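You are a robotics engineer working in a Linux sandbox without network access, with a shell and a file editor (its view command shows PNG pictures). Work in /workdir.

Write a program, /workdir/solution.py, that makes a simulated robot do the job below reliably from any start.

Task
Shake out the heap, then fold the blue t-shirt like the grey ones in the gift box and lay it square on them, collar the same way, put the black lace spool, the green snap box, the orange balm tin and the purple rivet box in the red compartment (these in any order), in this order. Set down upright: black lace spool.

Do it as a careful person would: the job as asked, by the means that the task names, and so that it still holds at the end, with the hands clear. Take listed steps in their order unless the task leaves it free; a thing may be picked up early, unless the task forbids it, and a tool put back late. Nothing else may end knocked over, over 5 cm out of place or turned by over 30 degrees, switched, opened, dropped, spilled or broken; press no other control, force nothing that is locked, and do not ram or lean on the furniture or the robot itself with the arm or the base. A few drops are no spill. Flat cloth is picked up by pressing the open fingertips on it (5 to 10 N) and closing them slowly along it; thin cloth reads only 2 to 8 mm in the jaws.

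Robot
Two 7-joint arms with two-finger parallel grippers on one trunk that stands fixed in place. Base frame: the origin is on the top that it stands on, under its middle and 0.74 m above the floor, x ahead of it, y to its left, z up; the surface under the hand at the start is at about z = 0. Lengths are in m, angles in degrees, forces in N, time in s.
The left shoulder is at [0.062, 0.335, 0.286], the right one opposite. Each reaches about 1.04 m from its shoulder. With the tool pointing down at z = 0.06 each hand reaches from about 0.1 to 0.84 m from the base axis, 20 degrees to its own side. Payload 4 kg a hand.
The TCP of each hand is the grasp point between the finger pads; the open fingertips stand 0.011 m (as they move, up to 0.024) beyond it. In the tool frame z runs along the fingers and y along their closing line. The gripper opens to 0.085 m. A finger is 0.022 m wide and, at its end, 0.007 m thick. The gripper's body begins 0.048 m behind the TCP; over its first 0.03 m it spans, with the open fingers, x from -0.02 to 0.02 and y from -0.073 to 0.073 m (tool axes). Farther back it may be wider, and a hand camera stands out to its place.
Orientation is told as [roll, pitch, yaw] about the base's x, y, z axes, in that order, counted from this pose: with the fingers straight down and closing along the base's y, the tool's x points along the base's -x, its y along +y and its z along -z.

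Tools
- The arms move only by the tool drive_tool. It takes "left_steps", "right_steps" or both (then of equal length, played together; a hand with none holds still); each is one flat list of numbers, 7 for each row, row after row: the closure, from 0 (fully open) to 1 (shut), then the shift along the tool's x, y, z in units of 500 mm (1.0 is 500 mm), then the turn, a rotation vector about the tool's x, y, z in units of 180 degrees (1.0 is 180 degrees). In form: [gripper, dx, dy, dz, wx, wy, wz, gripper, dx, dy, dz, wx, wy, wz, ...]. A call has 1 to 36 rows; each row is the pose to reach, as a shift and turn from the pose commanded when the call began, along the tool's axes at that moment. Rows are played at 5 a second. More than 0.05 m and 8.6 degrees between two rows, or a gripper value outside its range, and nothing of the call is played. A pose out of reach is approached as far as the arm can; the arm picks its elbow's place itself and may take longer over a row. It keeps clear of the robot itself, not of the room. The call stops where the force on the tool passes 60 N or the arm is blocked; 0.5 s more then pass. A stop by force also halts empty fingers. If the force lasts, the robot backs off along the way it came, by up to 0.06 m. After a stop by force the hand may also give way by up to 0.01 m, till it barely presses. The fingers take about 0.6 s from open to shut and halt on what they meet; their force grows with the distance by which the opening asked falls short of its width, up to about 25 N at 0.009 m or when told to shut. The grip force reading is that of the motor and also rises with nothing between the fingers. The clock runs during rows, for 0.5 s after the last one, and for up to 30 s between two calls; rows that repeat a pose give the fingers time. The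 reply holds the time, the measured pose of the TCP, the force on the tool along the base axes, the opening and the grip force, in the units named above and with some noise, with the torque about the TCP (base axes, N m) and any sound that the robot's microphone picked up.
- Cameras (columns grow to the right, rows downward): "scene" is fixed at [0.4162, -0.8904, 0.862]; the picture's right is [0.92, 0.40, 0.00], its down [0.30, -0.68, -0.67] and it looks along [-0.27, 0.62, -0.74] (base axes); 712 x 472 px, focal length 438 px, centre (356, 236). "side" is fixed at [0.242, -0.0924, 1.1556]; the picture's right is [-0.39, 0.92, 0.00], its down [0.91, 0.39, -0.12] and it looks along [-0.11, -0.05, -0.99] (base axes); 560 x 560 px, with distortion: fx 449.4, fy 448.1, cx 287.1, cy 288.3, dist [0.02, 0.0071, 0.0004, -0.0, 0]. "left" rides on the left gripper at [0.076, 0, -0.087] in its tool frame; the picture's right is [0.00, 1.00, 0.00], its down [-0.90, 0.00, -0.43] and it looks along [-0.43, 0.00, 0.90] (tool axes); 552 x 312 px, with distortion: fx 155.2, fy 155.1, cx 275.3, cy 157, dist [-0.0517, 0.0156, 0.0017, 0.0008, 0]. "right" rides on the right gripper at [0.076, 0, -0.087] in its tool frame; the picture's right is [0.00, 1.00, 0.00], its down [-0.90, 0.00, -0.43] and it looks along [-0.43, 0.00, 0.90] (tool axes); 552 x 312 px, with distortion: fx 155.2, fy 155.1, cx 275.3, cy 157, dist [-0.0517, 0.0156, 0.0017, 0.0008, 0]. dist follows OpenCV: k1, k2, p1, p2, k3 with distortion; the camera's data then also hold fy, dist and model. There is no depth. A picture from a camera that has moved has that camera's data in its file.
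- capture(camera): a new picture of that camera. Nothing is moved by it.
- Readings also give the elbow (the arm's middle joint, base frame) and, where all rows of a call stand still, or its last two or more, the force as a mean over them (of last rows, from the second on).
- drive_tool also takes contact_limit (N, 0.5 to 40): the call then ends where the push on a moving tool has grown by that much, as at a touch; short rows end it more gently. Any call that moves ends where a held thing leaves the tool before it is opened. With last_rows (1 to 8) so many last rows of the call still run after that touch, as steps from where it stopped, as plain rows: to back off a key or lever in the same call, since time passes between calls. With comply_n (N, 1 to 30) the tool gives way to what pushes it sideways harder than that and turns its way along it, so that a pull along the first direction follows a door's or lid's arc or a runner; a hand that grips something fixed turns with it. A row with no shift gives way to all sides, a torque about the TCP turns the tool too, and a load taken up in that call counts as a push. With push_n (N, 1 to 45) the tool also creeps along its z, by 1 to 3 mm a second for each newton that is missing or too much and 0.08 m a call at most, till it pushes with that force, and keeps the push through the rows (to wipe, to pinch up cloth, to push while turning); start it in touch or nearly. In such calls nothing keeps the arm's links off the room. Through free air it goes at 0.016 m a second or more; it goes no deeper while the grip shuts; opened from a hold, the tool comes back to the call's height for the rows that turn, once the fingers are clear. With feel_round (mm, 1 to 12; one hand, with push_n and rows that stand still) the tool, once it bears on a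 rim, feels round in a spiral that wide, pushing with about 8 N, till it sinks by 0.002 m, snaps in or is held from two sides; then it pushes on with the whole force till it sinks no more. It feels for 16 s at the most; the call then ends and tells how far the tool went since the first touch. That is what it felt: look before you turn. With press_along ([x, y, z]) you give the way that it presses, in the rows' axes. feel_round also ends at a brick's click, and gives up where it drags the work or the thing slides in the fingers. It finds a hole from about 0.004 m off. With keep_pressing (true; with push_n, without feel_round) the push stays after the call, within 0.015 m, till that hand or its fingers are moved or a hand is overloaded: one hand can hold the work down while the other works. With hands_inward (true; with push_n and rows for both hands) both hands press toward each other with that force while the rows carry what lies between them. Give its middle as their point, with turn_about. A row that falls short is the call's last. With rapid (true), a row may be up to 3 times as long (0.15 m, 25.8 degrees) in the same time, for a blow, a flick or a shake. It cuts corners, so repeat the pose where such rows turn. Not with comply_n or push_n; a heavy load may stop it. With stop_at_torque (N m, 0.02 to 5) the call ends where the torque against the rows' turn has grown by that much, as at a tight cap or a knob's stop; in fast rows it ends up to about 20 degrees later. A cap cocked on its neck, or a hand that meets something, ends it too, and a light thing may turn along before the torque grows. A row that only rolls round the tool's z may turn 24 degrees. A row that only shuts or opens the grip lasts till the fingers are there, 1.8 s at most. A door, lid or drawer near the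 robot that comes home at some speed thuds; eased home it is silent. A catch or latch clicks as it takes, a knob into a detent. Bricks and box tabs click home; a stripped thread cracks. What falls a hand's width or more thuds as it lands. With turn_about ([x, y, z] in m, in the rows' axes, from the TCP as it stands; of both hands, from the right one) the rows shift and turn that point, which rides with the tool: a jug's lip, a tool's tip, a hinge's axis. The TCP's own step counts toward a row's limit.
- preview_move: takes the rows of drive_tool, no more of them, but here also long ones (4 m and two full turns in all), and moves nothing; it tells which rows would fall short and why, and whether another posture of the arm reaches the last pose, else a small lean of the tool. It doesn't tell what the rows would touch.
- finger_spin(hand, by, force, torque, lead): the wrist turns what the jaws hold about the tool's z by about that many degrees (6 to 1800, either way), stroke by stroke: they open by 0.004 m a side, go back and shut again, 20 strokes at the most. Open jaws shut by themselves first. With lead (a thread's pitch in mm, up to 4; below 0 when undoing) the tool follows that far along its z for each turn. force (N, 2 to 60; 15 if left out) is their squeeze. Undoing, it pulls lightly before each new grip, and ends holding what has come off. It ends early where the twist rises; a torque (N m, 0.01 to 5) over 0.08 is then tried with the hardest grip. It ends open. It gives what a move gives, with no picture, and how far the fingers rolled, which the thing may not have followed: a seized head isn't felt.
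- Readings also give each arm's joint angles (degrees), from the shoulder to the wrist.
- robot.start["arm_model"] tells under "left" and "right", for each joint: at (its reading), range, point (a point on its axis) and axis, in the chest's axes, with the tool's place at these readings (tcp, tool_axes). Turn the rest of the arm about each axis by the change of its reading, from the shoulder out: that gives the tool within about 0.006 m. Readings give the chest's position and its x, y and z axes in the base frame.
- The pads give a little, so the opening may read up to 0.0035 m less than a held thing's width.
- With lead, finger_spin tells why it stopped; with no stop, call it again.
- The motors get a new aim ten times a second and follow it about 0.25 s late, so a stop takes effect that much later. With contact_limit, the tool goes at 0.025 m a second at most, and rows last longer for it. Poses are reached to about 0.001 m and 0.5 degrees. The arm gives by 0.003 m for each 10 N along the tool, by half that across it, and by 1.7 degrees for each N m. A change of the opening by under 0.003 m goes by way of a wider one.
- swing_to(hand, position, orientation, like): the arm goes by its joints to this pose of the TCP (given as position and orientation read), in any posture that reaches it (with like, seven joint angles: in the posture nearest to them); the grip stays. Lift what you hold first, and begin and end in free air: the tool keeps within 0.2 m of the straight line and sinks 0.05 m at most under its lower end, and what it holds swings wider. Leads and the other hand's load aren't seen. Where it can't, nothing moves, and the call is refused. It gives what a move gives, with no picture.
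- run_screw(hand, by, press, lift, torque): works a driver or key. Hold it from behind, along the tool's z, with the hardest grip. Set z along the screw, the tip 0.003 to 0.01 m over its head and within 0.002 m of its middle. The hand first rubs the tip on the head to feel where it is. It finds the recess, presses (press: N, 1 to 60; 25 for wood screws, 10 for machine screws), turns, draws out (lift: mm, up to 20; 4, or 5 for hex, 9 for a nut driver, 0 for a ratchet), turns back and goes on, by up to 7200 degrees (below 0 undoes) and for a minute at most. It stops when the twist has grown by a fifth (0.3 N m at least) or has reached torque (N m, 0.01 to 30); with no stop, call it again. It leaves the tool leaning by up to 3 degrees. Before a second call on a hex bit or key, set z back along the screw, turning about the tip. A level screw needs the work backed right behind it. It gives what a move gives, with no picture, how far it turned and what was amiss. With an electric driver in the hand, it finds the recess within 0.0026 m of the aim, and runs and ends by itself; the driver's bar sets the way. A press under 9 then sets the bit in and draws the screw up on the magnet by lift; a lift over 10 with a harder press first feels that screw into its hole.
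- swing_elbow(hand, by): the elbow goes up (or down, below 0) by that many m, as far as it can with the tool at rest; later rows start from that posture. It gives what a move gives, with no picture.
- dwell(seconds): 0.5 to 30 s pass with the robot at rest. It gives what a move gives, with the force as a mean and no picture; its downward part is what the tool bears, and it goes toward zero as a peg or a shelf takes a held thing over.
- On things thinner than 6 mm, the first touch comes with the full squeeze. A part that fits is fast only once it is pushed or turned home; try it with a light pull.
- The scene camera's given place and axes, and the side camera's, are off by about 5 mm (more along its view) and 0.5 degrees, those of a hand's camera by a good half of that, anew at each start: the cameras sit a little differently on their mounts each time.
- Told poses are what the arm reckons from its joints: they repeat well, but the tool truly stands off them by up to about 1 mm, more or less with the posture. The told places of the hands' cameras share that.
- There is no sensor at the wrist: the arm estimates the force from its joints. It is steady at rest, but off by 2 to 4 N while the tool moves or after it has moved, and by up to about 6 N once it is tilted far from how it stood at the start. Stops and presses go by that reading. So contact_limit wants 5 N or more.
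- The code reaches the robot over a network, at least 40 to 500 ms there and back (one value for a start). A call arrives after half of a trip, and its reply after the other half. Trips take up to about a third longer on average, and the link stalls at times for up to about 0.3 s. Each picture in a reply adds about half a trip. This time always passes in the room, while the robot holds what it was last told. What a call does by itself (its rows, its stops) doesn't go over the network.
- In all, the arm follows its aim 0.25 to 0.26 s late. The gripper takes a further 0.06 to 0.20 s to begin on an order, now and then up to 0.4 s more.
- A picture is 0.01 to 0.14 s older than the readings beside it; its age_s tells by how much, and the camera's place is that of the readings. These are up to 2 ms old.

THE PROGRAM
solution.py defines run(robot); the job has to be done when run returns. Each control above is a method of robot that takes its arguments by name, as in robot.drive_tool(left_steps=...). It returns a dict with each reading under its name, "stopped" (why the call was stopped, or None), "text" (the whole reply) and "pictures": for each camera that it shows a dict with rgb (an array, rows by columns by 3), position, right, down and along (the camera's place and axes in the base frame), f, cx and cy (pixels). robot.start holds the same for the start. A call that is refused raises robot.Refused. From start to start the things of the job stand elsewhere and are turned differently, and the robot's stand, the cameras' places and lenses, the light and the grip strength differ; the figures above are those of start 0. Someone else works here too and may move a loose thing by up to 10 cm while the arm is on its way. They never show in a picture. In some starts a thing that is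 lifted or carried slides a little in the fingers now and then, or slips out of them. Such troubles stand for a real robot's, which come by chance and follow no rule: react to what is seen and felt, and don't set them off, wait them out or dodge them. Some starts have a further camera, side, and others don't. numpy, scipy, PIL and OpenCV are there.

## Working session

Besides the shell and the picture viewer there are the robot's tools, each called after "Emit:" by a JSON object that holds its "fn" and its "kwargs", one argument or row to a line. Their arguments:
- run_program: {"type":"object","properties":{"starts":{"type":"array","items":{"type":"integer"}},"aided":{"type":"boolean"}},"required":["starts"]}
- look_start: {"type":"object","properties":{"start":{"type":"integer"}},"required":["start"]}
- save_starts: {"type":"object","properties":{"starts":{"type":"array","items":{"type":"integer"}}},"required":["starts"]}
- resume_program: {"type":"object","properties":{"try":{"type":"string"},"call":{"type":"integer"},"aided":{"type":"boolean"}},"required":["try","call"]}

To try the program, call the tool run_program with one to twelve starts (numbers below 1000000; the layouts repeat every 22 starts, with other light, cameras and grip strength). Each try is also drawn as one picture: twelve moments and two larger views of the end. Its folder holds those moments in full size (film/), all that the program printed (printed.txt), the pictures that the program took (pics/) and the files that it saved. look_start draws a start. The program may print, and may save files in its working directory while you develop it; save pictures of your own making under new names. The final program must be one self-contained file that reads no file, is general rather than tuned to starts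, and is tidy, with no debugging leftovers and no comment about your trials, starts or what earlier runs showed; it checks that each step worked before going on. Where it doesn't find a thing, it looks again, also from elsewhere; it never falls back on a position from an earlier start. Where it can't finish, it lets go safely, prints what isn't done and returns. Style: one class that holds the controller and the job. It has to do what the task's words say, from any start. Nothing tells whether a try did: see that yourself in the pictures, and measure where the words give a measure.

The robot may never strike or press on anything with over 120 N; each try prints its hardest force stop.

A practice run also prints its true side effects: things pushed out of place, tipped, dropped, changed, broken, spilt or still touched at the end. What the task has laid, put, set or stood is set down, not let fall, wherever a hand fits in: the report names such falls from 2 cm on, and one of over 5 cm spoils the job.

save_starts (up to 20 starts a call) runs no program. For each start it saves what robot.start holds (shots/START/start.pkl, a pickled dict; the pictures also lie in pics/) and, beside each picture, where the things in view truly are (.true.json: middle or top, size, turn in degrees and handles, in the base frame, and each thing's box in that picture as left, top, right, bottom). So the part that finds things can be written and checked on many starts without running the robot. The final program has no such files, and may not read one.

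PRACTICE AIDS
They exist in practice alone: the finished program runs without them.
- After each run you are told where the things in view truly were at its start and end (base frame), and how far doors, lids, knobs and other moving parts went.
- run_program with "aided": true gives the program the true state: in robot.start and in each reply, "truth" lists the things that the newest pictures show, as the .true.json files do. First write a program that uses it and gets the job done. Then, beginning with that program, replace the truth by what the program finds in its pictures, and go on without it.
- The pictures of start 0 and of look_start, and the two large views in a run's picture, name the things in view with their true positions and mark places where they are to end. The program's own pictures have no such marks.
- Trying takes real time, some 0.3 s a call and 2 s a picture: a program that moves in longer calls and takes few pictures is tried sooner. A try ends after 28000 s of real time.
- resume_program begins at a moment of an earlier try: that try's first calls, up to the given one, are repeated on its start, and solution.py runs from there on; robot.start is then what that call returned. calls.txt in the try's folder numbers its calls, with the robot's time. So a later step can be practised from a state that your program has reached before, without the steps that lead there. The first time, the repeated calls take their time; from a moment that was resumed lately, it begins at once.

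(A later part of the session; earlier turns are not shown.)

```bash
cd /workdir/dev; cat core.py
```

```text
import contextlib
import functools
import itertools
import math

import cv2
import numpy as np
from scipy import ndimage, optimize
from scipy.spatial import cKDTree
from scipy.spatial.transform import Rotation

HANDS = ("left", "right")
SIDE = {"left": 1, "right": -1}
UPPER_ARM, FOREARM, HAND_LENGTH = 0.421, 0.314, 0.31
HAND_CORNERS = np.array([(x, side * y, z) for side in (1, -1) for x, y, z in (
    (0.105, 0.03, -0.09), (0.025, 0.066, -0.06), (-0.025, 0.066, -0.06), (0.085, 0.05, -0.2), (-0.07, 0.03, -0.12),
    (0.011, 0.026, 0.024), (-0.011, 0.026, 0.024))])
WALL, SHELF_EDGE, SHELF_HEIGHT = 0.69, 0.34, 0.875
CELL = 0.002
MAP_ORIGIN = np.array([-0.12, -0.86])
MAP_SHAPE = (420, 640)
TABLE = (-0.09, 0.69, -0.83, 0.41)
MAST_FOOT = (-0.2, 0.075, -0.055, 0.055)
PILE_HEIGHT = 0.042
WOOD = np.array([198.0, 160.0, 112.0], np.float32)

# The flat shirt: first coordinate toward the collar, second across.
HALF_PATTERN = np.array([[0.22, 0.053], [0.171, 0.157], [0.097, 0.263], [0.01, 0.21], [0.03, 0.17], [-0.255, 0.17]])
PATTERN = np.vstack([[0.203, 0.0], HALF_PATTERN, HALF_PATTERN[::-1] * [1, -1]])
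CLOTH = np.array([p for p in np.mgrid[-0.3:0.3:0.005, -0.3:0.3:0.005].reshape(2, -1).T
                  if cv2.pointPolygonTest(PATTERN.astype(np.float32), p, False) > 0])
HEM_SPOT = HALF_PATTERN[-1] + [0.018, -0.018]
PRINT = np.mgrid[0.08:0.121:0.02, -0.05:0.051:0.02].reshape(2, -1).T
FLAT = np.array([0.43, -0.16, -90.0, 0.0, 1.0])
BITE = 0.024
FOLD_TILT = 45
NARROWER = 0.002
TAPER = 0.036
SHOULDER = np.array([0.14, 0.158])
SLEEVE_TIP = HALF_PATTERN[2]
SETTLING = np.array([0.011, 0.005, 1.5])
BOX_AT_HAND = np.array([0.5, -0.56, 0.0])

# The small things as convex parts round their middles, each with its paint.
BARE, COLOURED, LABEL, NO_LABEL = range(1, 5)
RING = np.array([(math.cos(a), math.sin(a), z) for a in np.arange(16) * math.pi / 8 for z in (-1, 1)])
CUBE = np.array(list(itertools.product((-1, 1), repeat=3)))
SHIRT, SPOOL = "blue t-shirt", "black lace spool"
THINGS = {
    "purple rivet box": [(CUBE * [0.017, 0.02, 0.018], COLOURED)],
    "orange balm tin": [(RING * [0.0195, 0.0195, 0.017], COLOURED)],
    "green snap box": [(CUBE * [0.017, 0.02, 0.018], COLOURED)],
    SPOOL: [(RING * [0.017, 0.017, 0.021], COLOURED),
            (RING * [0.019, 0.019, 0.002] + [0, 0, 0.023], BARE), (RING * [0.012, 0.012, 0] + [0, 0, 0.025], LABEL),
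            (RING * [0.019, 0.019, 0.002] - [0, 0, 0.023], BARE), (RING * [0.012, 0.012, 0] - [0, 0, 0.025], NO_LABEL)],
}
SLOTS = dict(zip(THINGS, (-0.084, -0.028, 0.028, 0.084)))
LOOKOUTS = [(0.15, 0.15), (0.45, 0.05), (0.45, -0.3), (0.4, -0.6), (0.2, -0.12)]
FREE_PLACE = np.array([0.45, -0.2])
RECTANGLE = np.array([[1, 1], [-1, 1], [-1, -1], [1, -1]]) / 2


class Trouble(Exception):
    """A step could not be completed."""


def unit(v):
    v = np.asarray(v, float)
    return v / max(np.linalg.norm(v), 1e-9)


def direction(angle):
    return np.array([math.cos(math.radians(angle)), math.sin(math.radians(angle))])


def bearing(v):
    return math.degrees(math.atan2(v[1], v[0]))


def near(angle, reference, period=360.0):
    """The angle, shifted by whole periods to lie nearest to the reference."""
    return reference + (angle - reference + period / 2) % period - period / 2


def pose(xy, z, heading, lean=(0.0, 0.0)):
    """A tool pose: place, bearing of the camera's side, and lean of the fingers along x and y."""
    return np.array([xy[0], xy[1], z, heading, lean[0], lean[1]], float)


def raised(p, by):
    return p + [0, 0, by, 0, 0, 0]


def tool_axes(p):
    lean = Rotation.from_rotvec([p[5], -p[4], 0.0], degrees=True)
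    return (lean * Rotation.from_euler("z", p[3], degrees=True)).as_matrix() @ np.diag([1.0, -1.0, -1.0])


def pose_of(place, axes, heading):
    """The pose with these tool axes, its heading counted near the given one."""
    lean = unit(axes[:2, 2]) * math.degrees(math.acos(min(1.0, -axes[2, 2])))
    upright = Rotation.from_rotvec([-lean[1], lean[0], 0.0], degrees=True).apply(axes[:, 0])
    return pose(place, place[2], near(bearing(upright), heading), lean)


def tilted(p, lean):
    """The pose turned about a level axis, so that the fingers lean further along x and y."""
    turn = Rotation.from_rotvec([lean[1], -lean[0], 0.0], degrees=True)
    return pose_of(p[:3], turn.as_matrix() @ tool_axes(p), p[3])


def closure_for(opening):
    return float(np.clip(1 - opening / 0.085, 0, 1))


def tip_length(closure):
    """How far the fingertips stand beyond the TCP."""
    return 0.024 - 0.0572 + math.sqrt(0.0572 ** 2 - (0.0425 * (1 - closure) - 0.006) ** 2)


def by_tips(p, closure=1.0):
    """The pose that brings the lowest edge of the fingertips, rather than the TCP, to the place of p."""
    axes = tool_axes(p)
    tip = tip_length(closure) * axes[:, 2] - 0.011 * np.clip(5 * axes[2, 0], -1, 1) * axes[:, 0]
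    return p - [*tip, 0, 0, 0]


def overstep(p):
    """How far the hand comes too near to the wall ahead and to the shelf above, as a change of pose."""
    axes = tool_axes(p)
    wrist = p[:3] - HAND_LENGTH * axes[:, 2] + [0.075, 0, 0.05]
    ahead = max(wrist[0], p[0] + (HAND_CORNERS @ axes[0]).max()) - WALL
    above = min(wrist[0] - SHELF_EDGE, wrist[2] - SHELF_HEIGHT)
    return np.maximum([ahead, 0, above, 0, 0, 0], 0)


def project(picture, points):
    """Pixels of points given in the base frame; far outside where the camera cannot see them."""
    rel = np.asarray(points, float) - picture["position"]
    depth = np.maximum(rel @ picture["along"], 1e-6)
    x, y = rel @ picture["right"] / depth, rel @ picture["down"] / depth
    r = x * x + y * y
    k1, k2, p1, p2, k3 = picture.get("dist", np.zeros(5))
    s = 1 + r * (k1 + r * (k2 + r * k3))
    u = picture["f"] * (x * s + 2 * p1 * x * y + p2 * (r + 2 * x * x)) + picture["cx"]
    v = picture.get("fy", picture["f"]) * (y * s + p1 * (r + 2 * y * y) + 2 * p2 * x * y) + picture["cy"]
    return np.where((r < 6)[..., None], np.stack([u, v], -1), -1e3)


def cell_places(cells):
    return MAP_ORIGIN + CELL * np.asarray(cells, float)


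MAP_XY = cell_places(np.moveaxis(np.indices(MAP_SHAPE), 0, -1))


def at(grid, places):
    """The values of a map at places on the table."""
    cells = np.clip(np.round((np.asarray(places) - MAP_ORIGIN) / CELL).astype(int), 0, np.array(MAP_SHAPE) - 1)
    return grid[cells[..., 0], cells[..., 1]]


def inside(xy, bounds):
    return (xy[..., 0] > bounds[0]) & (xy[..., 0] < bounds[1]) & (xy[..., 1] > bounds[2]) & (xy[..., 1] < bounds[3])


def tones(rgb):
    """Blueness, greenness and lightness as log ratios."""
    r, g, b = np.moveaxis(np.log(np.maximum(rgb, 0) + 4), -1, 0)
    return b - r, g - (r + b) / 2, (r + g + b) / 3 - math.log(150)


def sample(picture, points):
    """Colours at a grid of points in the base frame; black where the picture does not show them."""
    uv = project(picture, points).astype(np.float32)
    return cv2.remap(np.asarray(picture["rgb"], np.float32), uv[..., 0], uv[..., 1], cv2.INTER_LINEAR)


def plan_view(picture, z):
    """The picture drawn on the level plane at height z."""
    return sample(picture, np.dstack([MAP_XY, np.full(MAP_SHAPE, z)]))


def wood_colour(picture):
    """The colour that the table has in a picture."""
    view = plan_view(picture, 0.0)
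    colours = view[inside(MAP_XY, TABLE) & (view.min(-1) > 25)]
    if len(colours) < 500:
        return WOOD
    blue, green, _ = tones(colours)
    return np.median(colours[(blue < np.percentile(blue, 25) + 0.3) & (np.abs(green - 0.07) < 0.15)], axis=0)


def balanced(picture, usual):
    """The picture freed of colour cast by the table's usual colour, and of exposure; clipped colours are restored."""
    wood = usual * wood_colour(picture)[2] / usual[2]
    rgb = np.array(picture["rgb"], np.float32)
    red, green, blue = np.moveaxis(rgb, -1, 0)
    clipped_blue = (blue > 248) & (green > 210) & (red < 240)
    clipped_red = (red > 0.95 * np.percentile(red, 99)) & (blue < 0.8 * red)
    blue[clipped_blue] = 1.2 * green[clipped_blue]
    red[clipped_red] = np.maximum(red[clipped_red], wood[0])
    return {**picture, "rgb": rgb * (WOOD / wood)}


def clear_view(picture, u, v):
    """How many pixels a place in a hand camera's picture is from its border and from the fingers."""
    rows, columns = picture["rgb"].shape[:2]
    aside = np.abs(u - picture["cx"]) / picture["f"]
    between = 0.48 * (aside < 0.3) * (picture.get("opening", 0.0) > 0.07)
    fingers = picture["cy"] + picture["f"] * (0.07 + between + 0.7 * np.maximum(aside - 0.55, 0))
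    return np.minimum.reduce([u, columns - 1 - u, v, rows - 1 - v, fingers - v])


def mosaic(pictures, z):
    """One plan view from pictures of the hand cameras, without the fingers; the nearest camera counts most."""
    points = np.dstack([MAP_XY, np.full(MAP_SHAPE, z)])
    total, weights = np.zeros((*MAP_SHAPE, 3)), np.full(MAP_SHAPE, 1e-12)
    for picture in pictures:
        room = clear_view(picture, *np.moveaxis(project(picture, points), -1, 0))
        weight = np.clip(room - 1, 0, 10) / np.linalg.norm(points - picture["position"], axis=-1) ** 8
        total += weight[..., None] * sample(picture, points)
        weights += weight
    return (total / weights[..., None]).astype(np.float32)


def outline(mask):
    contours = cv2.findContours(mask.astype(np.uint8), cv2.RETR_EXTERNAL, cv2.CHAIN_APPROX_NONE)[0]
    return cell_places(max(contours, key=len)[:, 0, ::-1])


def along_edges(polygon, spacing):
    """Points round a polygon, its corners among them."""
    return np.vstack([np.linspace(a, b, max(1, round(np.linalg.norm(b - a) / spacing)), endpoint=False)
                      for a, b in zip(polygon, np.roll(polygon, -1, axis=0))])


def largest_part(mask):
    labels, count = ndimage.label(mask)
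    return labels == 1 + np.argmax(np.bincount(labels.ravel())[1:]) if count else mask


def shirt_mask(view, tray):
    """Where the blue shirt, with its print, is in a plan view; the dark tray must not pass for cloth."""
    blue, green, light = tones(cv2.GaussianBlur(view, (0, 0), 0.7))
    free = inside(MAP_XY, (TABLE[0], 0.715, *TABLE[2:])) & ~inside(MAP_XY, MAST_FOOT)
    cloth = ndimage.binary_opening(free & (green > -0.2) & np.where(tray, (blue > 0.28) & (green > -0.08) & (light > -0.6),
                                                                    (blue > 0.17) & (light > -1.3)))
    printed = ndimage.binary_opening(free & ~tray & (blue > -0.15) & (green > -0.01) & (view.min(-1) > 0))
    joined = ndimage.binary_closing(cloth | printed, iterations=2)
    mask = ndimage.binary_propagation(largest_part(cloth), mask=joined)
    return ndimage.binary_fill_holes(mask | ndimage.binary_dilation(mask, iterations=2) & (blue > -0.12) & (light > -1.3))


def tray_mask(view):
    """Where the tray is: the dark thing that the green and purple boxes stand on."""
    boxes = ndimage.binary_opening(coloured(view, "green") | coloured(view, "purple"), iterations=3)
    dark = ndimage.binary_closing(coloured(view, "slate") | coloured(view, "orange") | boxes, iterations=2)
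    dark = ndimage.binary_opening(dark & inside(MAP_XY, TABLE) & ~inside(MAP_XY, MAST_FOOT), iterations=4)
    tray = largest_part(ndimage.binary_propagation(boxes & dark, mask=dark))
    return ndimage.binary_dilation(hull_mask(MAP_XY[tray]), iterations=2)


def cut(polygon, normal, offset):
    """The part of a polygon that lies behind a line."""
    kept = []
    for a, b in zip(polygon, np.roll(polygon, -1, axis=0)):
        da, db = a @ normal - offset, b @ normal - offset
        if da <= 0:
            kept.append(a)
        if da * db < 0:
            kept.append(a + (b - a) * da / (da - db))
    return np.reshape(kept, (-1, 2))


def area(polygon):
    return cv2.contourArea(polygon.astype(np.float32)) if len(polygon) > 2 else 0.0


def turned(points, angle):
    c, s = direction(angle)
    return np.asarray(points, float) @ np.array([[c, s], [-s, c]])


def on_table(points, lie):
    """Where points of the pattern are when the shirt lies as (x, y, turn, crease's normal, crease's offset)."""
    normal = direction(lie[3])
    beyond = np.maximum(np.asarray(points) @ normal - lie[4], 0)
    return turned(points - 2 * beyond[..., None] * normal, lie[2]) + lie[:2]


def local(points, frame):
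    """Points of the table in a frame given as (x, y, turn)."""
    return turned(np.asarray(points) - frame[:2], -frame[2])


def placed(points, frame):
    return turned(points, frame[2]) + frame[:2]


def layers(lie):
    normal = direction(lie[3])
    parts = cut(PATTERN, normal, lie[4]), cut(PATTERN, -normal, -lie[4])
    return [on_table(part, lie) for part in parts if len(part) > 2]


def filled(polygons):
    mask = np.zeros(MAP_SHAPE, np.uint8)
    for polygon in polygons:
        cv2.fillPoly(mask, [np.round((polygon - MAP_ORIGIN)[:, ::-1] / CELL * 16).astype(np.int32)], 1, shift=4)
    return mask


def hull_mask(points):
    return filled([cv2.convexHull(points.astype(np.float32))[:, 0]] if len(points) else []) > 0


def rings(mask):
    """The middle of a shape, and the shape sampled on rings round that middle."""
    m = cv2.moments(mask, True)
    middle = (m["m10"] / m["m00"], m["m01"] / m["m00"])
    polar = cv2.warpPolar(mask, (40, 90), middle, 0.4 / CELL, cv2.WARP_FILL_OUTLIERS)
    return cell_places(middle[::-1]), polar * np.sqrt(np.arange(40) + 0.5)


def fit_lie(mask, expected=None):
    """How the pattern, with one crease at most, best explains the outline: (misfit, lie)."""
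    mask = mask.astype(np.uint8)
    middle, seen = rings(mask)
    spectrum, guesses = np.fft.rfft(seen, axis=0), []
    origin = cell_places(np.array(MAP_SHAPE) / 2)
    for normal in np.arange(0, 360, 7.5):
        for offset in np.arange(0, (PATTERN @ direction(normal)).max(), 0.02):
            centre, shape = rings(filled(layers(np.array([*origin, 0, normal, offset]))))
            shared = np.fft.irfft((spectrum * np.fft.rfft(shape, axis=0).conj()).sum(1))
            turn = -4.0 * np.argmax(shared)
            guesses.append(((shape ** 2).sum() - 2 * shared.max(),
                            [*(middle + turned(origin - centre, turn)), turn, normal, offset]))
    starts = []
    for _, lie in sorted(guesses):
        if all(max(abs(near(lie[k] - other[k], 0)) for k in (2, 3)) > 20 for other in starts):
            starts.append(lie)

    rim = np.round((outline(mask) - MAP_ORIGIN) / CELL).astype(int)[::3]
    rim_places = cell_places(rim)

    def misfit(lie):
        parts = layers(lie)
        model = filled(parts)
        extra, missing = cv2.countNonZero(mask & ~model), cv2.countNonZero(model & ~mask)
        a = np.vstack(parts)
        edge = np.vstack([np.roll(part, -1, axis=0) for part in parts]) - a
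        rel = rim_places[:, None] - a
        foot = np.clip((rel * edge).sum(-1) / ((edge ** 2).sum(-1) + 1e-12), 0, 1)
        gap = np.linalg.norm(rel - foot[..., None] * edge, axis=-1).min(1)
        return (extra + 0.4 * missing) / cv2.countNonZero(mask) + 0.2 * np.mean(gap ** 2 / (gap ** 2 + 0.008 ** 2))
< truncated lines 357-551 >
... this explains."""
    zoom = 3
    around = project(picture, [*guess, floor + 0.02] + CUBE * [0.04, 0.04, 0.03])
    first = around.min(0)
    u, v = np.meshgrid(*(np.arange(a, b, 1 / zoom, dtype=np.float32) for a, b in zip(first, around.max(0))))
    patch = cv2.remap(np.asarray(picture["rgb"], np.float32), u, v, cv2.INTER_LINEAR)
    clear = clear_view(picture, u, v) > 0

    @functools.cache
    def seen(body, least_width, label):
        pixels = 1 + round(zoom * picture["f"] * least_width / np.linalg.norm([*guess, floor] - picture["position"]))
        mask = ndimage.binary_closing(coloured(patch, body) & clear, iterations=zoom).astype(np.uint8)
        mask = cv2.morphologyEx(mask, cv2.MORPH_OPEN, cv2.getStructuringElement(cv2.MORPH_ELLIPSE, (pixels, pixels)))
        return ndimage.binary_fill_holes(largest_part(mask)), coloured(patch, label)

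    def match(stand, colour, paper):
        drawn = np.zeros(u.shape, np.uint8)
        parts = sorted(solid(name, stand, floor), key=lambda part: -np.linalg.norm(part[0].mean(0) - picture["position"]))
        for points, paint in parts:
            hull = cv2.convexHull(np.round((project(picture, points) - first) * zoom * 16).astype(np.int32))
            cv2.fillConvexPoly(drawn, hull, paint, shift=4)
        hits = (drawn == COLOURED) & colour | (drawn == LABEL) & paper & (stand[3] == 0)
        misses = (drawn == COLOURED) ^ colour | (drawn == LABEL) & ~paper | (drawn == NO_LABEL) & paper
        return np.count_nonzero(hits & clear) / (np.count_nonzero((hits | misses) & clear) + 1)

    if "box" in name:
        starts = [(turn, 0) for turn in (0, 45, 90, 135)]
    else:
        starts = [(0, 0), (0, 180)][:1 + (name == SPOOL)] + [(turn, 90) for turn in range(0, 360, 45)]
    fits = []
    for turn, tip in starts:
        masks = seen("dark", 0.02, "pale") if name == SPOOL and tip == 90 else seen(name, 0.0, "white")
        simplex = [*guess, turn] + np.vstack([np.zeros(3), np.diag([0.008, 0.008, 20])])
        best = optimize.minimize(lambda s: -match([*s, tip], *masks), simplex[0], method="Nelder-Mead",
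                                 options={"initial_simplex": simplex, "maxfev": 60})
        fits.append((-best.fun - {0: 0.0, 90: 0.04, 180: 0.1}[tip], np.array([*best.x, tip])))
    return max(fits, key=lambda fit: fit[0])


def find_thing(picture, name, floor_at, last_seen=None):
    """How a thing stands, as (x, y, turn, tip); None if the picture does not show it."""
    view = mosaic([picture], 0.02)
    colour = ndimage.binary_opening(ndimage.binary_closing(coloured(view, name)), np.ones((3, 3)))
    if name == SPOOL:
        colour |= ndimage.binary_opening(coloured(view, "dark"), iterations=6)
    searched = inside(MAP_XY, np.add(TABLE, (0.02, 0, 0.03, -0.02))) & ~inside(MAP_XY, MAST_FOOT) & view.any(-1)
    searched &= np.linalg.norm(MAP_XY - picture["position"][:2], axis=-1) < 1.5 * picture["position"][2]
    labels, count = ndimage.label(colour & searched)
    areas = np.bincount(labels.ravel()) * CELL ** 2
    likely = sorted(range(1, count + 1), key=lambda k: abs(math.log(areas[k] / 0.001)))[:4]
    guesses = [MAP_XY[labels == k].mean(0) for k in likely if 0.00012 < areas[k] < 0.007]
    if last_seen is not None and at(searched, last_seen[:2]):
        guesses.append(last_seen[:2])
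    fits = [fit_thing(picture, name, guess, floor_at(guess)) for guess in guesses]
    return max([(0.6, None), *fits], key=lambda fit: fit[0])[1]


class Job:
    def __init__(self, robot):
        self.robot = robot
        self.now = robot.start
        self.shoulder = {"left": np.array([0.06, 0.33, 0.286]), "right": np.array([0.06, -0.33, 0.286])}
        self.aim = {h: self.measured(h) for h in HANDS}
        self.grip = {h: 1.0 if self.now[h + "_grip_force"] > 5 else closure_for(self.width(h)) for h in HANDS}
        self.wood, self.stands = {}, {}
        self.done = dict.fromkeys([SHIRT, *THINGS], False)
        self.tray = self.room = self.home = self.box = self.box_size = self.pile = self.pile_size = None

    # ------------------------------------------------------------------ control

    def note(self, *a):
        pass

    def show(self, *a, **k):
        pass

    def snap(self, *a, **k):
        pass

    def call(self, name, **arguments):
        reply = getattr(self.robot, name)(**arguments)
        self.now = {**self.now, **reply}
        return reply

    def picture(self, hand):
        picture = {**self.call("capture", camera=hand)["pictures"][hand], "opening": self.width(hand)}
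        if hand not in self.wood:
            self.wood[hand] = wood_colour(picture)
        return balanced(picture, self.wood[hand])

    def width(self, hand):
        return self.now[hand + "_gripper_width"]

    def force(self, hand):
        return np.array(self.now[hand + "_wrist_force"], float)

    def azimuth(self, hand, xy):
        return bearing(np.asarray(xy[:2]) - self.shoulder[hand][:2])

    def measured(self, hand):
        place = self.now[hand + "_position"]
        axes = Rotation.from_euler("xyz", self.now[hand + "_orientation"], degrees=True).as_matrix() * [-1, 1, -1]
        return pose_of(place, axes, self.azimuth(hand, place))

    def skeleton(self, hand, p, swivel=0.0):
        """Shoulder, elbow and wrist for a pose, with the elbow swivelled from the top; None if out of reach."""
        shoulder, wrist = self.shoulder[hand], p[:3] - HAND_LENGTH * tool_axes(p)[:, 2]
        reach, along = np.linalg.norm(wrist - shoulder), unit(wrist - shoulder)
        if not UPPER_ARM - FOREARM < reach < UPPER_ARM + FOREARM:
            return None
        out = Rotation.from_rotvec(along * swivel, degrees=True).apply(unit([0, 0, 1] - along[2] * along))
        foot = (UPPER_ARM ** 2 - FOREARM ** 2 + reach ** 2) / (2 * reach)
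        return shoulder, shoulder + foot * along + math.sqrt(UPPER_ARM ** 2 - foot ** 2) * out, wrist

    def posture(self, hand, p, swivel=0.0):
        """Joint angles for a pose; None if out of reach."""
        joints = self.skeleton(hand, p, swivel)
        if joints is None:
            return None
        upper, fore = (unit(v) for v in np.diff(joints, axis=0))
        hinge = unit(np.cross(upper, fore))

        def ball_joint(matrix, small):
            a, c = bearing(matrix[:2, 2]), bearing([-matrix[2, 0], matrix[2, 1]])
            b = math.degrees(math.acos(np.clip(matrix[2, 2], -1, 1)))
            return min((a, b, c), (near(a + 180, 0), -b, near(c + 180, 0)), key=lambda q: abs(q[small]))

        q1, q2, q3 = ball_joint(np.column_stack([np.cross(hinge, upper), hinge, upper]), 2)
        q5, q6, q7 = ball_joint(np.vstack([np.cross(hinge, fore), hinge, fore]) @ (tool_axes(p) * [-1, -1, 1]), 0)
        side = SIDE[hand]
        return np.array([-side * q1, q2, side * q3, math.degrees(math.acos(upper @ fore)), side * q5, q6, side * q7])

    def at_ease(self, hand, p, swivel=0.0):
        q = self.posture(hand, p, swivel)
        if q is None or not (30 < q[3] < 141 and abs(q[5]) < 108 and abs(q[6]) < 171):
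            return False
        return not overstep(p).any() and np.linalg.norm(self.limbs(hand, p)[:, :2], axis=1).min() > 0.12

    def limbs(self, hand, p):
        """Middles of balls, 0.1 m across, that fill the arm and the hand."""
        joints = [self.shoulder[hand] * [1, 1, 0], *self.skeleton(hand, p), p[:3] - 0.08 * tool_axes(p)[:, 2]]
        bulges = np.array([[0.06, 0, -0.09], [0.04, 0, -0.2], [-0.02, 0, -0.12], [0, 0.02, -0.06], [0, -0.02, -0.06]])
        return np.vstack([np.linspace(a, b, 15) for a, b in zip(joints, joints[1:])] + [p[:3] + bulges @ tool_axes(p).T])

    def arm_gap(self, poses):
        """About how far the two arms stay from each other."""
        if any(self.skeleton(h, p) is None for h, p in poses.items()):
            return 0.0
        left, right = (self.limbs(h, poses[h]) for h in HANDS)
        return cKDTree(left).query(right)[0].min() - 0.1

    def reach(self, hand, xy, z, heading, lean=(0.0, 0.0)):
        """The pose with the least further lean, outward or inward, that the arm takes with ease."""
        azimuth = self.azimuth(hand, xy)
        heading = np.clip(heading, azimuth - 160, azimuth + 160)
        for extra in sorted(range(-50, 80, 2), key=abs):
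            p = pose(xy, z, heading, lean + extra * direction(azimuth))
            if self.at_ease(hand, p):
                return p
        raise Trouble(f"the {hand} hand cannot reach {np.round(xy, 2)}")

    def reach_both(self, goals):
        """Poses for both hands, given as the arguments of reach, leaning so that the arms stay apart."""
        best, widest = None, -1.0
        for extras in sorted(itertools.product(range(0, 50, 8), repeat=2), key=sum):
            poses = {}
            for (hand, goal), extra in zip(goals.items(), extras):
                poses[hand] = self.reach(hand, *goal)
                poses[hand][4:] += extra * direction(self.azimuth(hand, goal[0]))
            if all(self.at_ease(h, p) for h, p in poses.items()) and self.arm_gap(poses) > widest:
                best, widest = poses, self.arm_gap(poses)
                if widest > 0.05:
                    break
        return best

    def easiest(self, options, gap=0.045):
        """Of each hand's poses, listed with their costs, the cheapest that keep the arms apart: (cost, poses)."""
        ranked = [sorted(choices, key=lambda choice: choice[0])[:40] for choices in options.values()]
        for option in sorted(itertools.product(*ranked), key=lambda o: sum(cost for cost, _ in o)):
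            poses = {h: p for h, (_, p) in zip(options, option)}
            if len(poses) == 1 or self.arm_gap(poses) > gap:
                return sum(cost for cost, _ in option), poses
        return math.inf, None

    def heading_for(self, hand, xy, closing):
        """The camera's side for jaws that close along this bearing, well within the wrist's range."""
        return near(closing + 90, self.azimuth(hand, xy), 180)

    def play(self, tracks, **options):
        """Play lists of (pose, closure) for one or both hands; tell why they stopped, if they did."""
        for first in range(0, len(next(iter(tracks.values()))), 36):
            steps = {}
            for hand, track in tracks.items():
                origin, axes = self.aim[hand][:3], tool_axes(self.aim[hand])
                steps[hand + "_steps"] = [
                    float(v) for p, closure in track[first:first + 36]
                    for v in (closure, *(axes.T @ (p[:3] - origin) / 0.5),
                              *(Rotation.from_matrix(axes.T @ tool_axes(p)).as_rotvec() / math.pi))]
            stopped = self.call("drive_tool", **steps, **options)["stopped"]
            for hand, track in tracks.items():
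                wanted, self.grip[hand] = track[first:first + 36][-1]
                got = self.measured(hand)
                missed = np.linalg.norm(got[:3] - wanted[:3]) > 0.008 or np.abs(got[3:] - wanted[3:]).max() > 3
                self.aim[hand] = got if stopped or missed or "push_n" in options else wanted
            if stopped:
                return stopped
        return None

    def move(self, ways, step=0.045, grip=None, rest=0, **options):
        """Take one or both hands through their way points, in step with each other."""
        ways = {h: [self.aim[h], *(p - overstep(p) for p in np.atleast_2d(way))] for h, way in ways.items()}
        tracks = {h: [] for h in ways}
        for k in range(1, len(next(iter(ways.values())))):
            changes = [way[k] - way[k - 1] for way in ways.values()]
            rows = max(1, *(math.ceil(max(np.linalg.norm(c[:3]) / step, np.linalg.norm(c[3:]) / 8.0)) for c in changes))
            while True:
                legs = {h: np.array([p - overstep(p) for p in np.linspace(way[k - 1], way[k], rows + 1)])
                        + np.linspace(overstep(way[k - 1]), 0, rows + 1) for h, way in ways.items()}
                turns = [Rotation.from_matrix([tool_axes(p) for p in leg]) for leg in legs.values()]
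                longest = max(np.linalg.norm(np.diff(leg[:, :3], axis=0), axis=1).max() for leg in legs.values())
                if longest < 0.046 and max((t[:-1].inv() * t[1:]).magnitude().max() for t in turns) < math.radians(8.4):
                    break
                rows += 1
            for h, leg in legs.items():
                tracks[h] += [(p, self.grip[h] if grip is None else grip) for p in leg[1:]]
        return self.play({h: track + track[-1:] * rest for h, track in tracks.items()}, **options)

    def travel(self, goals, **options):
        """Take empty hands to new poses, the left one round the right arm if need be."""
        if len(goals) == 1:
            return self.move(goals, **options)
        best, widest = None, -math.inf
        for aside, share in itertools.product((0.0, 0.1, 0.2), (0.5, 0.2, 0.8)):
            ways = {h: [self.aim[h], self.aim[h] + share * (p - self.aim[h]), p] for h, p in goals.items()}
            ways["left"][1] += pose((0.0, aside), 0, 0)
            paths = [np.vstack([np.linspace(a, b, 6) for a, b in zip(ways[h], ways[h][1:])]) for h in HANDS]
            gap = min(self.arm_gap(dict(zip(HANDS, poses))) for poses in zip(*paths))
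            if gap > widest + 0.005:
                best, widest = ways, gap
            if gap > 0.04:
                break
        return self.move({h: way[1:] for h, way in best.items()}, **options)

    def jaws(self, hands, *closures, **options):
        return self.play({h: [(self.aim[h], c) for c in closures] for h in hands}, **options)

    def swing(self, hand, p, swivel=0.0):
        """Go to a pose by the joints, into the posture with this swivel of the elbow."""
        turn = Rotation.from_matrix(tool_axes(p) * [-1, 1, -1]).as_euler("xyz", degrees=True)
        self.call("swing_to", hand=hand, position=p[:3].tolist(), orientation=turn.tolist(),
                  like=self.posture(hand, p, swivel).tolist())
        self.aim[hand] = self.measured(hand)

    def wrist_turned_over(self, hand):
        return self.now[hand + "_joint angles"][5] < -45

    def untwist(self, hand):
        """Bring an arm whose wrist has turned over, or whose elbow has wandered aside, back into its working posture."""
        here = self.aim[hand]
        if self.wrist_turned_over(hand):
            heading = SIDE[hand] * math.copysign(60, self.now[hand + "_joint angles"][6])
            self.move({hand: pose(self.shoulder[hand][:2] + (0.52, 0), 0.3, heading, (38, 0))})
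        wanted = self.posture(hand, self.aim[hand])
        if wanted is not None and (np.abs(wanted - self.now[hand + "_joint angles"])[:5] > (35, 35, 35, 35, 90)).any():
            self.call("swing_elbow", hand=hand, by=0.3)
            with contextlib.suppress(self.robot.Refused):
                self.swing(hand, self.aim[hand])
        if np.linalg.norm(self.aim[hand][:3] - here[:3]) > 0.02:
            self.move({hand: here})
```

```bash
cd /workdir/dev; sed -n 355,553p core.py
```

```text
        gap = np.linalg.norm(rel - foot[..., None] * edge, axis=-1).min(1)
        return (extra + 0.4 * missing) / cv2.countNonZero(mask) + 0.2 * np.mean(gap ** 2 / (gap ** 2 + 0.008 ** 2))

    def refined(lie):
        for size in (1.0, 0.5, 0.3):
            simplex = lie + size * np.vstack([np.zeros(5), np.diag([0.015, 0.015, 5, 8, 0.02])])
            lie = optimize.minimize(misfit, lie, method="Nelder-Mead",
                                    options={"initial_simplex": simplex, "maxfev": 100}).x
        if area(cut(PATTERN, direction(lie[3]), lie[4])) < area(PATTERN) / 2:
            origin = lie[:2] + turned(2 * lie[4] * direction(lie[3]), lie[2])
            lie = np.array([*origin, lie[2] + 2 * lie[3] + 180, 180 - lie[3], -lie[4]])
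        return misfit(lie), lie

    best = min(map(refined, starts[:8]), key=lambda fit: fit[0])
    if expected is not None:
        familiar = refined(expected)
        if familiar[0] < best[0] + 0.04:
            return familiar
    return best


def free_edges(mask, lie):
    """Spots just inside the shirt's edge where it lies in one layer: in the pattern, and on the table."""
    rim = outline(mask)
    edge = along_edges(PATTERN, 0.01)
    gap, nearest = cKDTree(rim).query(on_table(edge, lie))
    shift = rim[nearest] - on_table(edge, lie)
    cloth_places = on_table(CLOTH, lie)
    spots = []
    for point in edge:
        around = np.linalg.norm(edge - point, axis=1) < 0.035
        distance = np.linalg.norm(CLOTH - point, axis=1)
        spot = point + 0.018 * unit(CLOTH[distance < 0.03].mean(0) - point)
        covered = np.linalg.norm(cloth_places[distance > 0.055] - on_table(spot, lie), axis=1).min() < 0.022
        if gap[around].max() < 0.016 and not covered:
            spots.append((spot, on_table(spot, lie) + shift[around].mean(0)))
    return spots


def corner(mask, score):
    """A spot just inside the cloth at the place that scores highest."""
    places = MAP_XY[mask]
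    tip = places[np.argmax(score(places))]
    return places[np.linalg.norm(places - tip, axis=1) < 0.033].mean(0)


def print_mask(view, mask, contrast):
    """Where the shirt is greener than its cloth."""
    green = tones(cv2.GaussianBlur(view, (0, 0), 1.5))[1]
    return ndimage.binary_erosion(mask, iterations=3) & (green > np.median(green[mask]) + contrast)


def collar_offset(view, mask, frame):
    """How far the collar of the folded shirt is from its middle line, judged by the print below it."""
    shown = MAP_XY[largest_part(ndimage.binary_closing(print_mask(view, mask, 0.04), iterations=4))]
    if len(shown) * CELL ** 2 < 0.003:
        return math.inf
    middle, _, turn = cv2.minAreaRect(shown.astype(np.float32))
    return abs(local(middle + 0.07 * direction(near(turn, frame[2], 90)), frame)[1])


def face_up(view, mask, lie):
    """Whether the larger part of the shirt lies with its front up, judged by where the print shows."""
    shown = MAP_XY[ndimage.binary_opening(print_mask(view, mask, 0.06), iterations=2)]
    parts, vote = [part.astype(np.float32) for part in layers(lie)], 0.0
    for point, place in zip(PRINT, on_table(PRINT, lie)):
        seen = len(shown) and np.linalg.norm(shown - place, axis=1).min() < 0.035
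        uncovered = sum(cv2.pointPolygonTest(part, place, False) > 0 for part in parts) < 2
        vote += np.sign(lie[4] - point @ direction(lie[3])) * (1.0 if seen else -0.5 * uncovered)
    return vote > 0


def hem_corners(mask, lie):
    """Spots inside both hem corners, in the pattern and on the table, and how much of a corner is missing."""
    spots, missing, rim = [], 0.0, outline(mask)
    for spot in (HEM_SPOT, HEM_SPOT * [1, -1]):
        tip = spot + 0.018 * np.sign(spot)
        place = on_table(tip, lie)
        outward = unit(place - on_table(tip - 0.05 * np.sign(spot), lie))
        around = rim[np.linalg.norm(rim - place, axis=1) < 0.1]
        others = on_table(CLOTH[np.linalg.norm(CLOTH - tip, axis=1) > 0.13], lie)
        if not len(around) or np.linalg.norm(others - on_table(spot, lie), axis=1).min() < 0.025:
            return None, math.inf
        seen = around[np.argmax(around @ outward - 0.3 * np.linalg.norm(around - place, axis=1))]
        missing = max(missing, np.linalg.norm(seen - place))
        to_edge = on_table(spot - [0.006, 0], lie) - on_table(spot, lie)
        spots.append((spot, corner(mask, lambda p: -np.linalg.norm(p - seen, axis=1)) + to_edge))
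    return spots, missing


def crease_between(a, b):
    """The crease, as (normal, offset), that forms when the shirt hangs from two points of the pattern."""
    normal = bearing(b - a) + 90
    if area(cut(PATTERN, direction(normal), a @ direction(normal))) < area(PATTERN) / 2:
        normal += 180
    return normal, a @ direction(normal)


def good_pairs(spots, lie):
    """Pairs of spots from which the shirt would hang well open, the best first."""
    pairs = []
    for (a, place_a), (b, place_b) in itertools.combinations(spots, 2):
        if np.linalg.norm(b - a) < 0.2 or np.linalg.norm(place_b - place_a) < 0.17:
            continue
        normal, offset = crease_between(a, b)
        along = unit(b - a)
        flap = area(cut(PATTERN, -direction(normal), -offset))
        wings = [area(cut(PATTERN, along, a @ along)), area(cut(PATTERN, -along, -b @ along))]
        loss = (flap + 0.7 * max(wings) + 0.3 * min(wings)) / area(PATTERN)
        loss += sum(0.08 for p in (a, b) if abs(p @ direction(lie[3]) - lie[4]) < 0.025)
        if loss < 0.33:
            pairs.append((loss, ((a, place_a), (b, place_b))))
    return [pair for _, pair in sorted(pairs, key=lambda entry: entry[0])[:40:5]]


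def extent(points, axis, at, band=0.004):
    """Where a shape begins and ends along one axis, at a value of the other coordinate."""
    line = points[np.abs(points[:, 1 - axis] - at) < band, axis]
    return (line.min(), line.max()) if len(line) else (0.0, 0.0)


def middle_line(mask, lie):
    """The frame of the flat shirt, through its neck and the middle of its hem, and how far its shoulders are off."""
    cloth = local(MAP_XY[mask], lie)
    across = np.arange(-0.12, 0.121, 0.004)
    seen = np.array([extent(cloth, 0, v, 0.002)[1] for v in across])
    gaps = {shift: seen - np.interp(np.abs(across - shift), PATTERN[:4, 1], PATTERN[:4, 0])
            for shift in np.arange(-0.03, 0.031, 0.002)}
    shift = min(gaps, key=lambda s: np.std(gaps[s] - np.polyval(np.polyfit(across, gaps[s], 1), across)))
    neck = placed([PATTERN[0, 0] + np.median(gaps[shift]), shift], lie)
    turn = near(bearing(neck - placed([-0.18, np.mean(extent(cloth, 1, -0.18, 0.02))], lie)), FLAT[2])
    return np.array([*(neck - PATTERN[0, 0] * direction(turn)), turn, *FLAT[3:]]), np.std(gaps[shift])


def squared(mask, turn):
    """The rectangle that a shape fills, turned by about this much: its frame, its size and how far the shape juts out."""
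    places = MAP_XY[mask]

    def bounds(angle):
        ranked, rim = np.sort(turned(places, -angle), axis=0), len(places) // 25 + 1
        return np.array([ranked[:rim].mean(0), ranked[-rim:].mean(0)])

    turn = min(turn + np.arange(-20, 20.1, 0.5), key=lambda angle: np.ptp(bounds(angle), axis=0) @ [1, 2])
    frame = np.array([*turned(bounds(turn).mean(0), turn), turn])
    size = np.ptp(bounds(turn), axis=0) / 0.96
    return frame, size, (np.abs(local(places, frame)) - size / 2).max()


def find_compartment(picture):
    """The middle of the red compartment, the bearing of its short side, and its size; None if it is not in view."""
    red = ndimage.binary_opening(coloured(mosaic([picture], 0.004), "red") & inside(MAP_XY, TABLE))
    red &= largest_part(ndimage.binary_dilation(red, iterations=14))
    if red.sum() * CELL ** 2 < 0.002:
        return None
    middle, size, turn = cv2.minAreaRect(MAP_XY[red].astype(np.float32))
    return np.array([*middle, near(turn + 90 * (size[0] > size[1]), 0, 180)]), np.sort(size)


def find_pile(picture, box):
    """The frame and the size of the top grey shirt, whose collar is at the compartment; its rim lies in shadow."""
    view = mosaic([picture], PILE_HEIGHT)
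    blue, _, light = tones(cv2.GaussianBlur(view, (0, 0), 1.0))
    in_box = local(MAP_XY, box)
    core = inside(in_box, (-0.26, -0.11, -0.07, 0.07))
    grey = (blue > np.median(blue[core]) - 0.1) & (light > np.median(light[core]) - 0.5)
    grey = ndimage.binary_fill_holes((grey | core) & inside(in_box, (-0.325, -0.045, -0.122, 0.122)))
    frame, size, _ = squared(largest_part(ndimage.binary_opening(grey, iterations=4)), box[2])
    return frame, 1.05 * size


def coloured(rgb, name):
    """Where a picture has the colour that a name begins with."""
    blue, green, light = tones(rgb)
    red = -blue / 2 - green
    black = (light < -1.55) & (blue < -0.05) & (green > -0.3) & (red > 0)
    return {"purple": (green < -0.15) & (blue > -0.25) & (light > -2.0),
            "orange": (blue < -0.38) & (green > 0.18 * blue) & (light > -1.6) & ((red > 0.48) | (green < 0) & (light > -0.5)),
            "green": (green > 0.13) & (blue > -0.4) & (light > -2.0),
            "red": (blue < -0.6) & (green < -0.3),
            "slate": (np.abs(blue - 0.05) < 0.2) & (np.abs(light + 1.0) < 0.55) & (np.abs(green) < 0.1),
            "blue": (blue > 0.16) & (green > -0.15) & (green < 0.04) & (light > -1.3),
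            "white": (blue > -0.25) & (blue < 0.2) & (light > -0.55) & (np.abs(green) < 0.08),
            "pale": (blue > -0.58) & (light > -0.8),
            "dark": black | (light < -0.85) & (blue < -0.07) & (green > -0.15) & (green < 0.02),
            "black": black}[name.split()[0]]


def solid(name, stand, floor):
    """The parts of a thing that stands as (x, y, turn, tip) on a floor; tipped, its top points along the turn."""
    turn = Rotation.from_euler("yz", [stand[3], stand[2]], degrees=True).as_matrix()
    parts = [(points @ turn.T, paint) for points, paint in THINGS[name]]
    lowest = min(points[:, 2].min() for points, _ in parts)
    return [(points + [*stand[:2], floor - lowest], paint) for points, paint in parts]


def fit_thing(picture, name, guess, floor):
    """How a thing stands near a guessed place, and the share of its picture that this explains."""
    zoom = 3
    around = project(picture, [*guess, floor + 0.02] + CUBE * [0.04, 0.04, 0.03])
```

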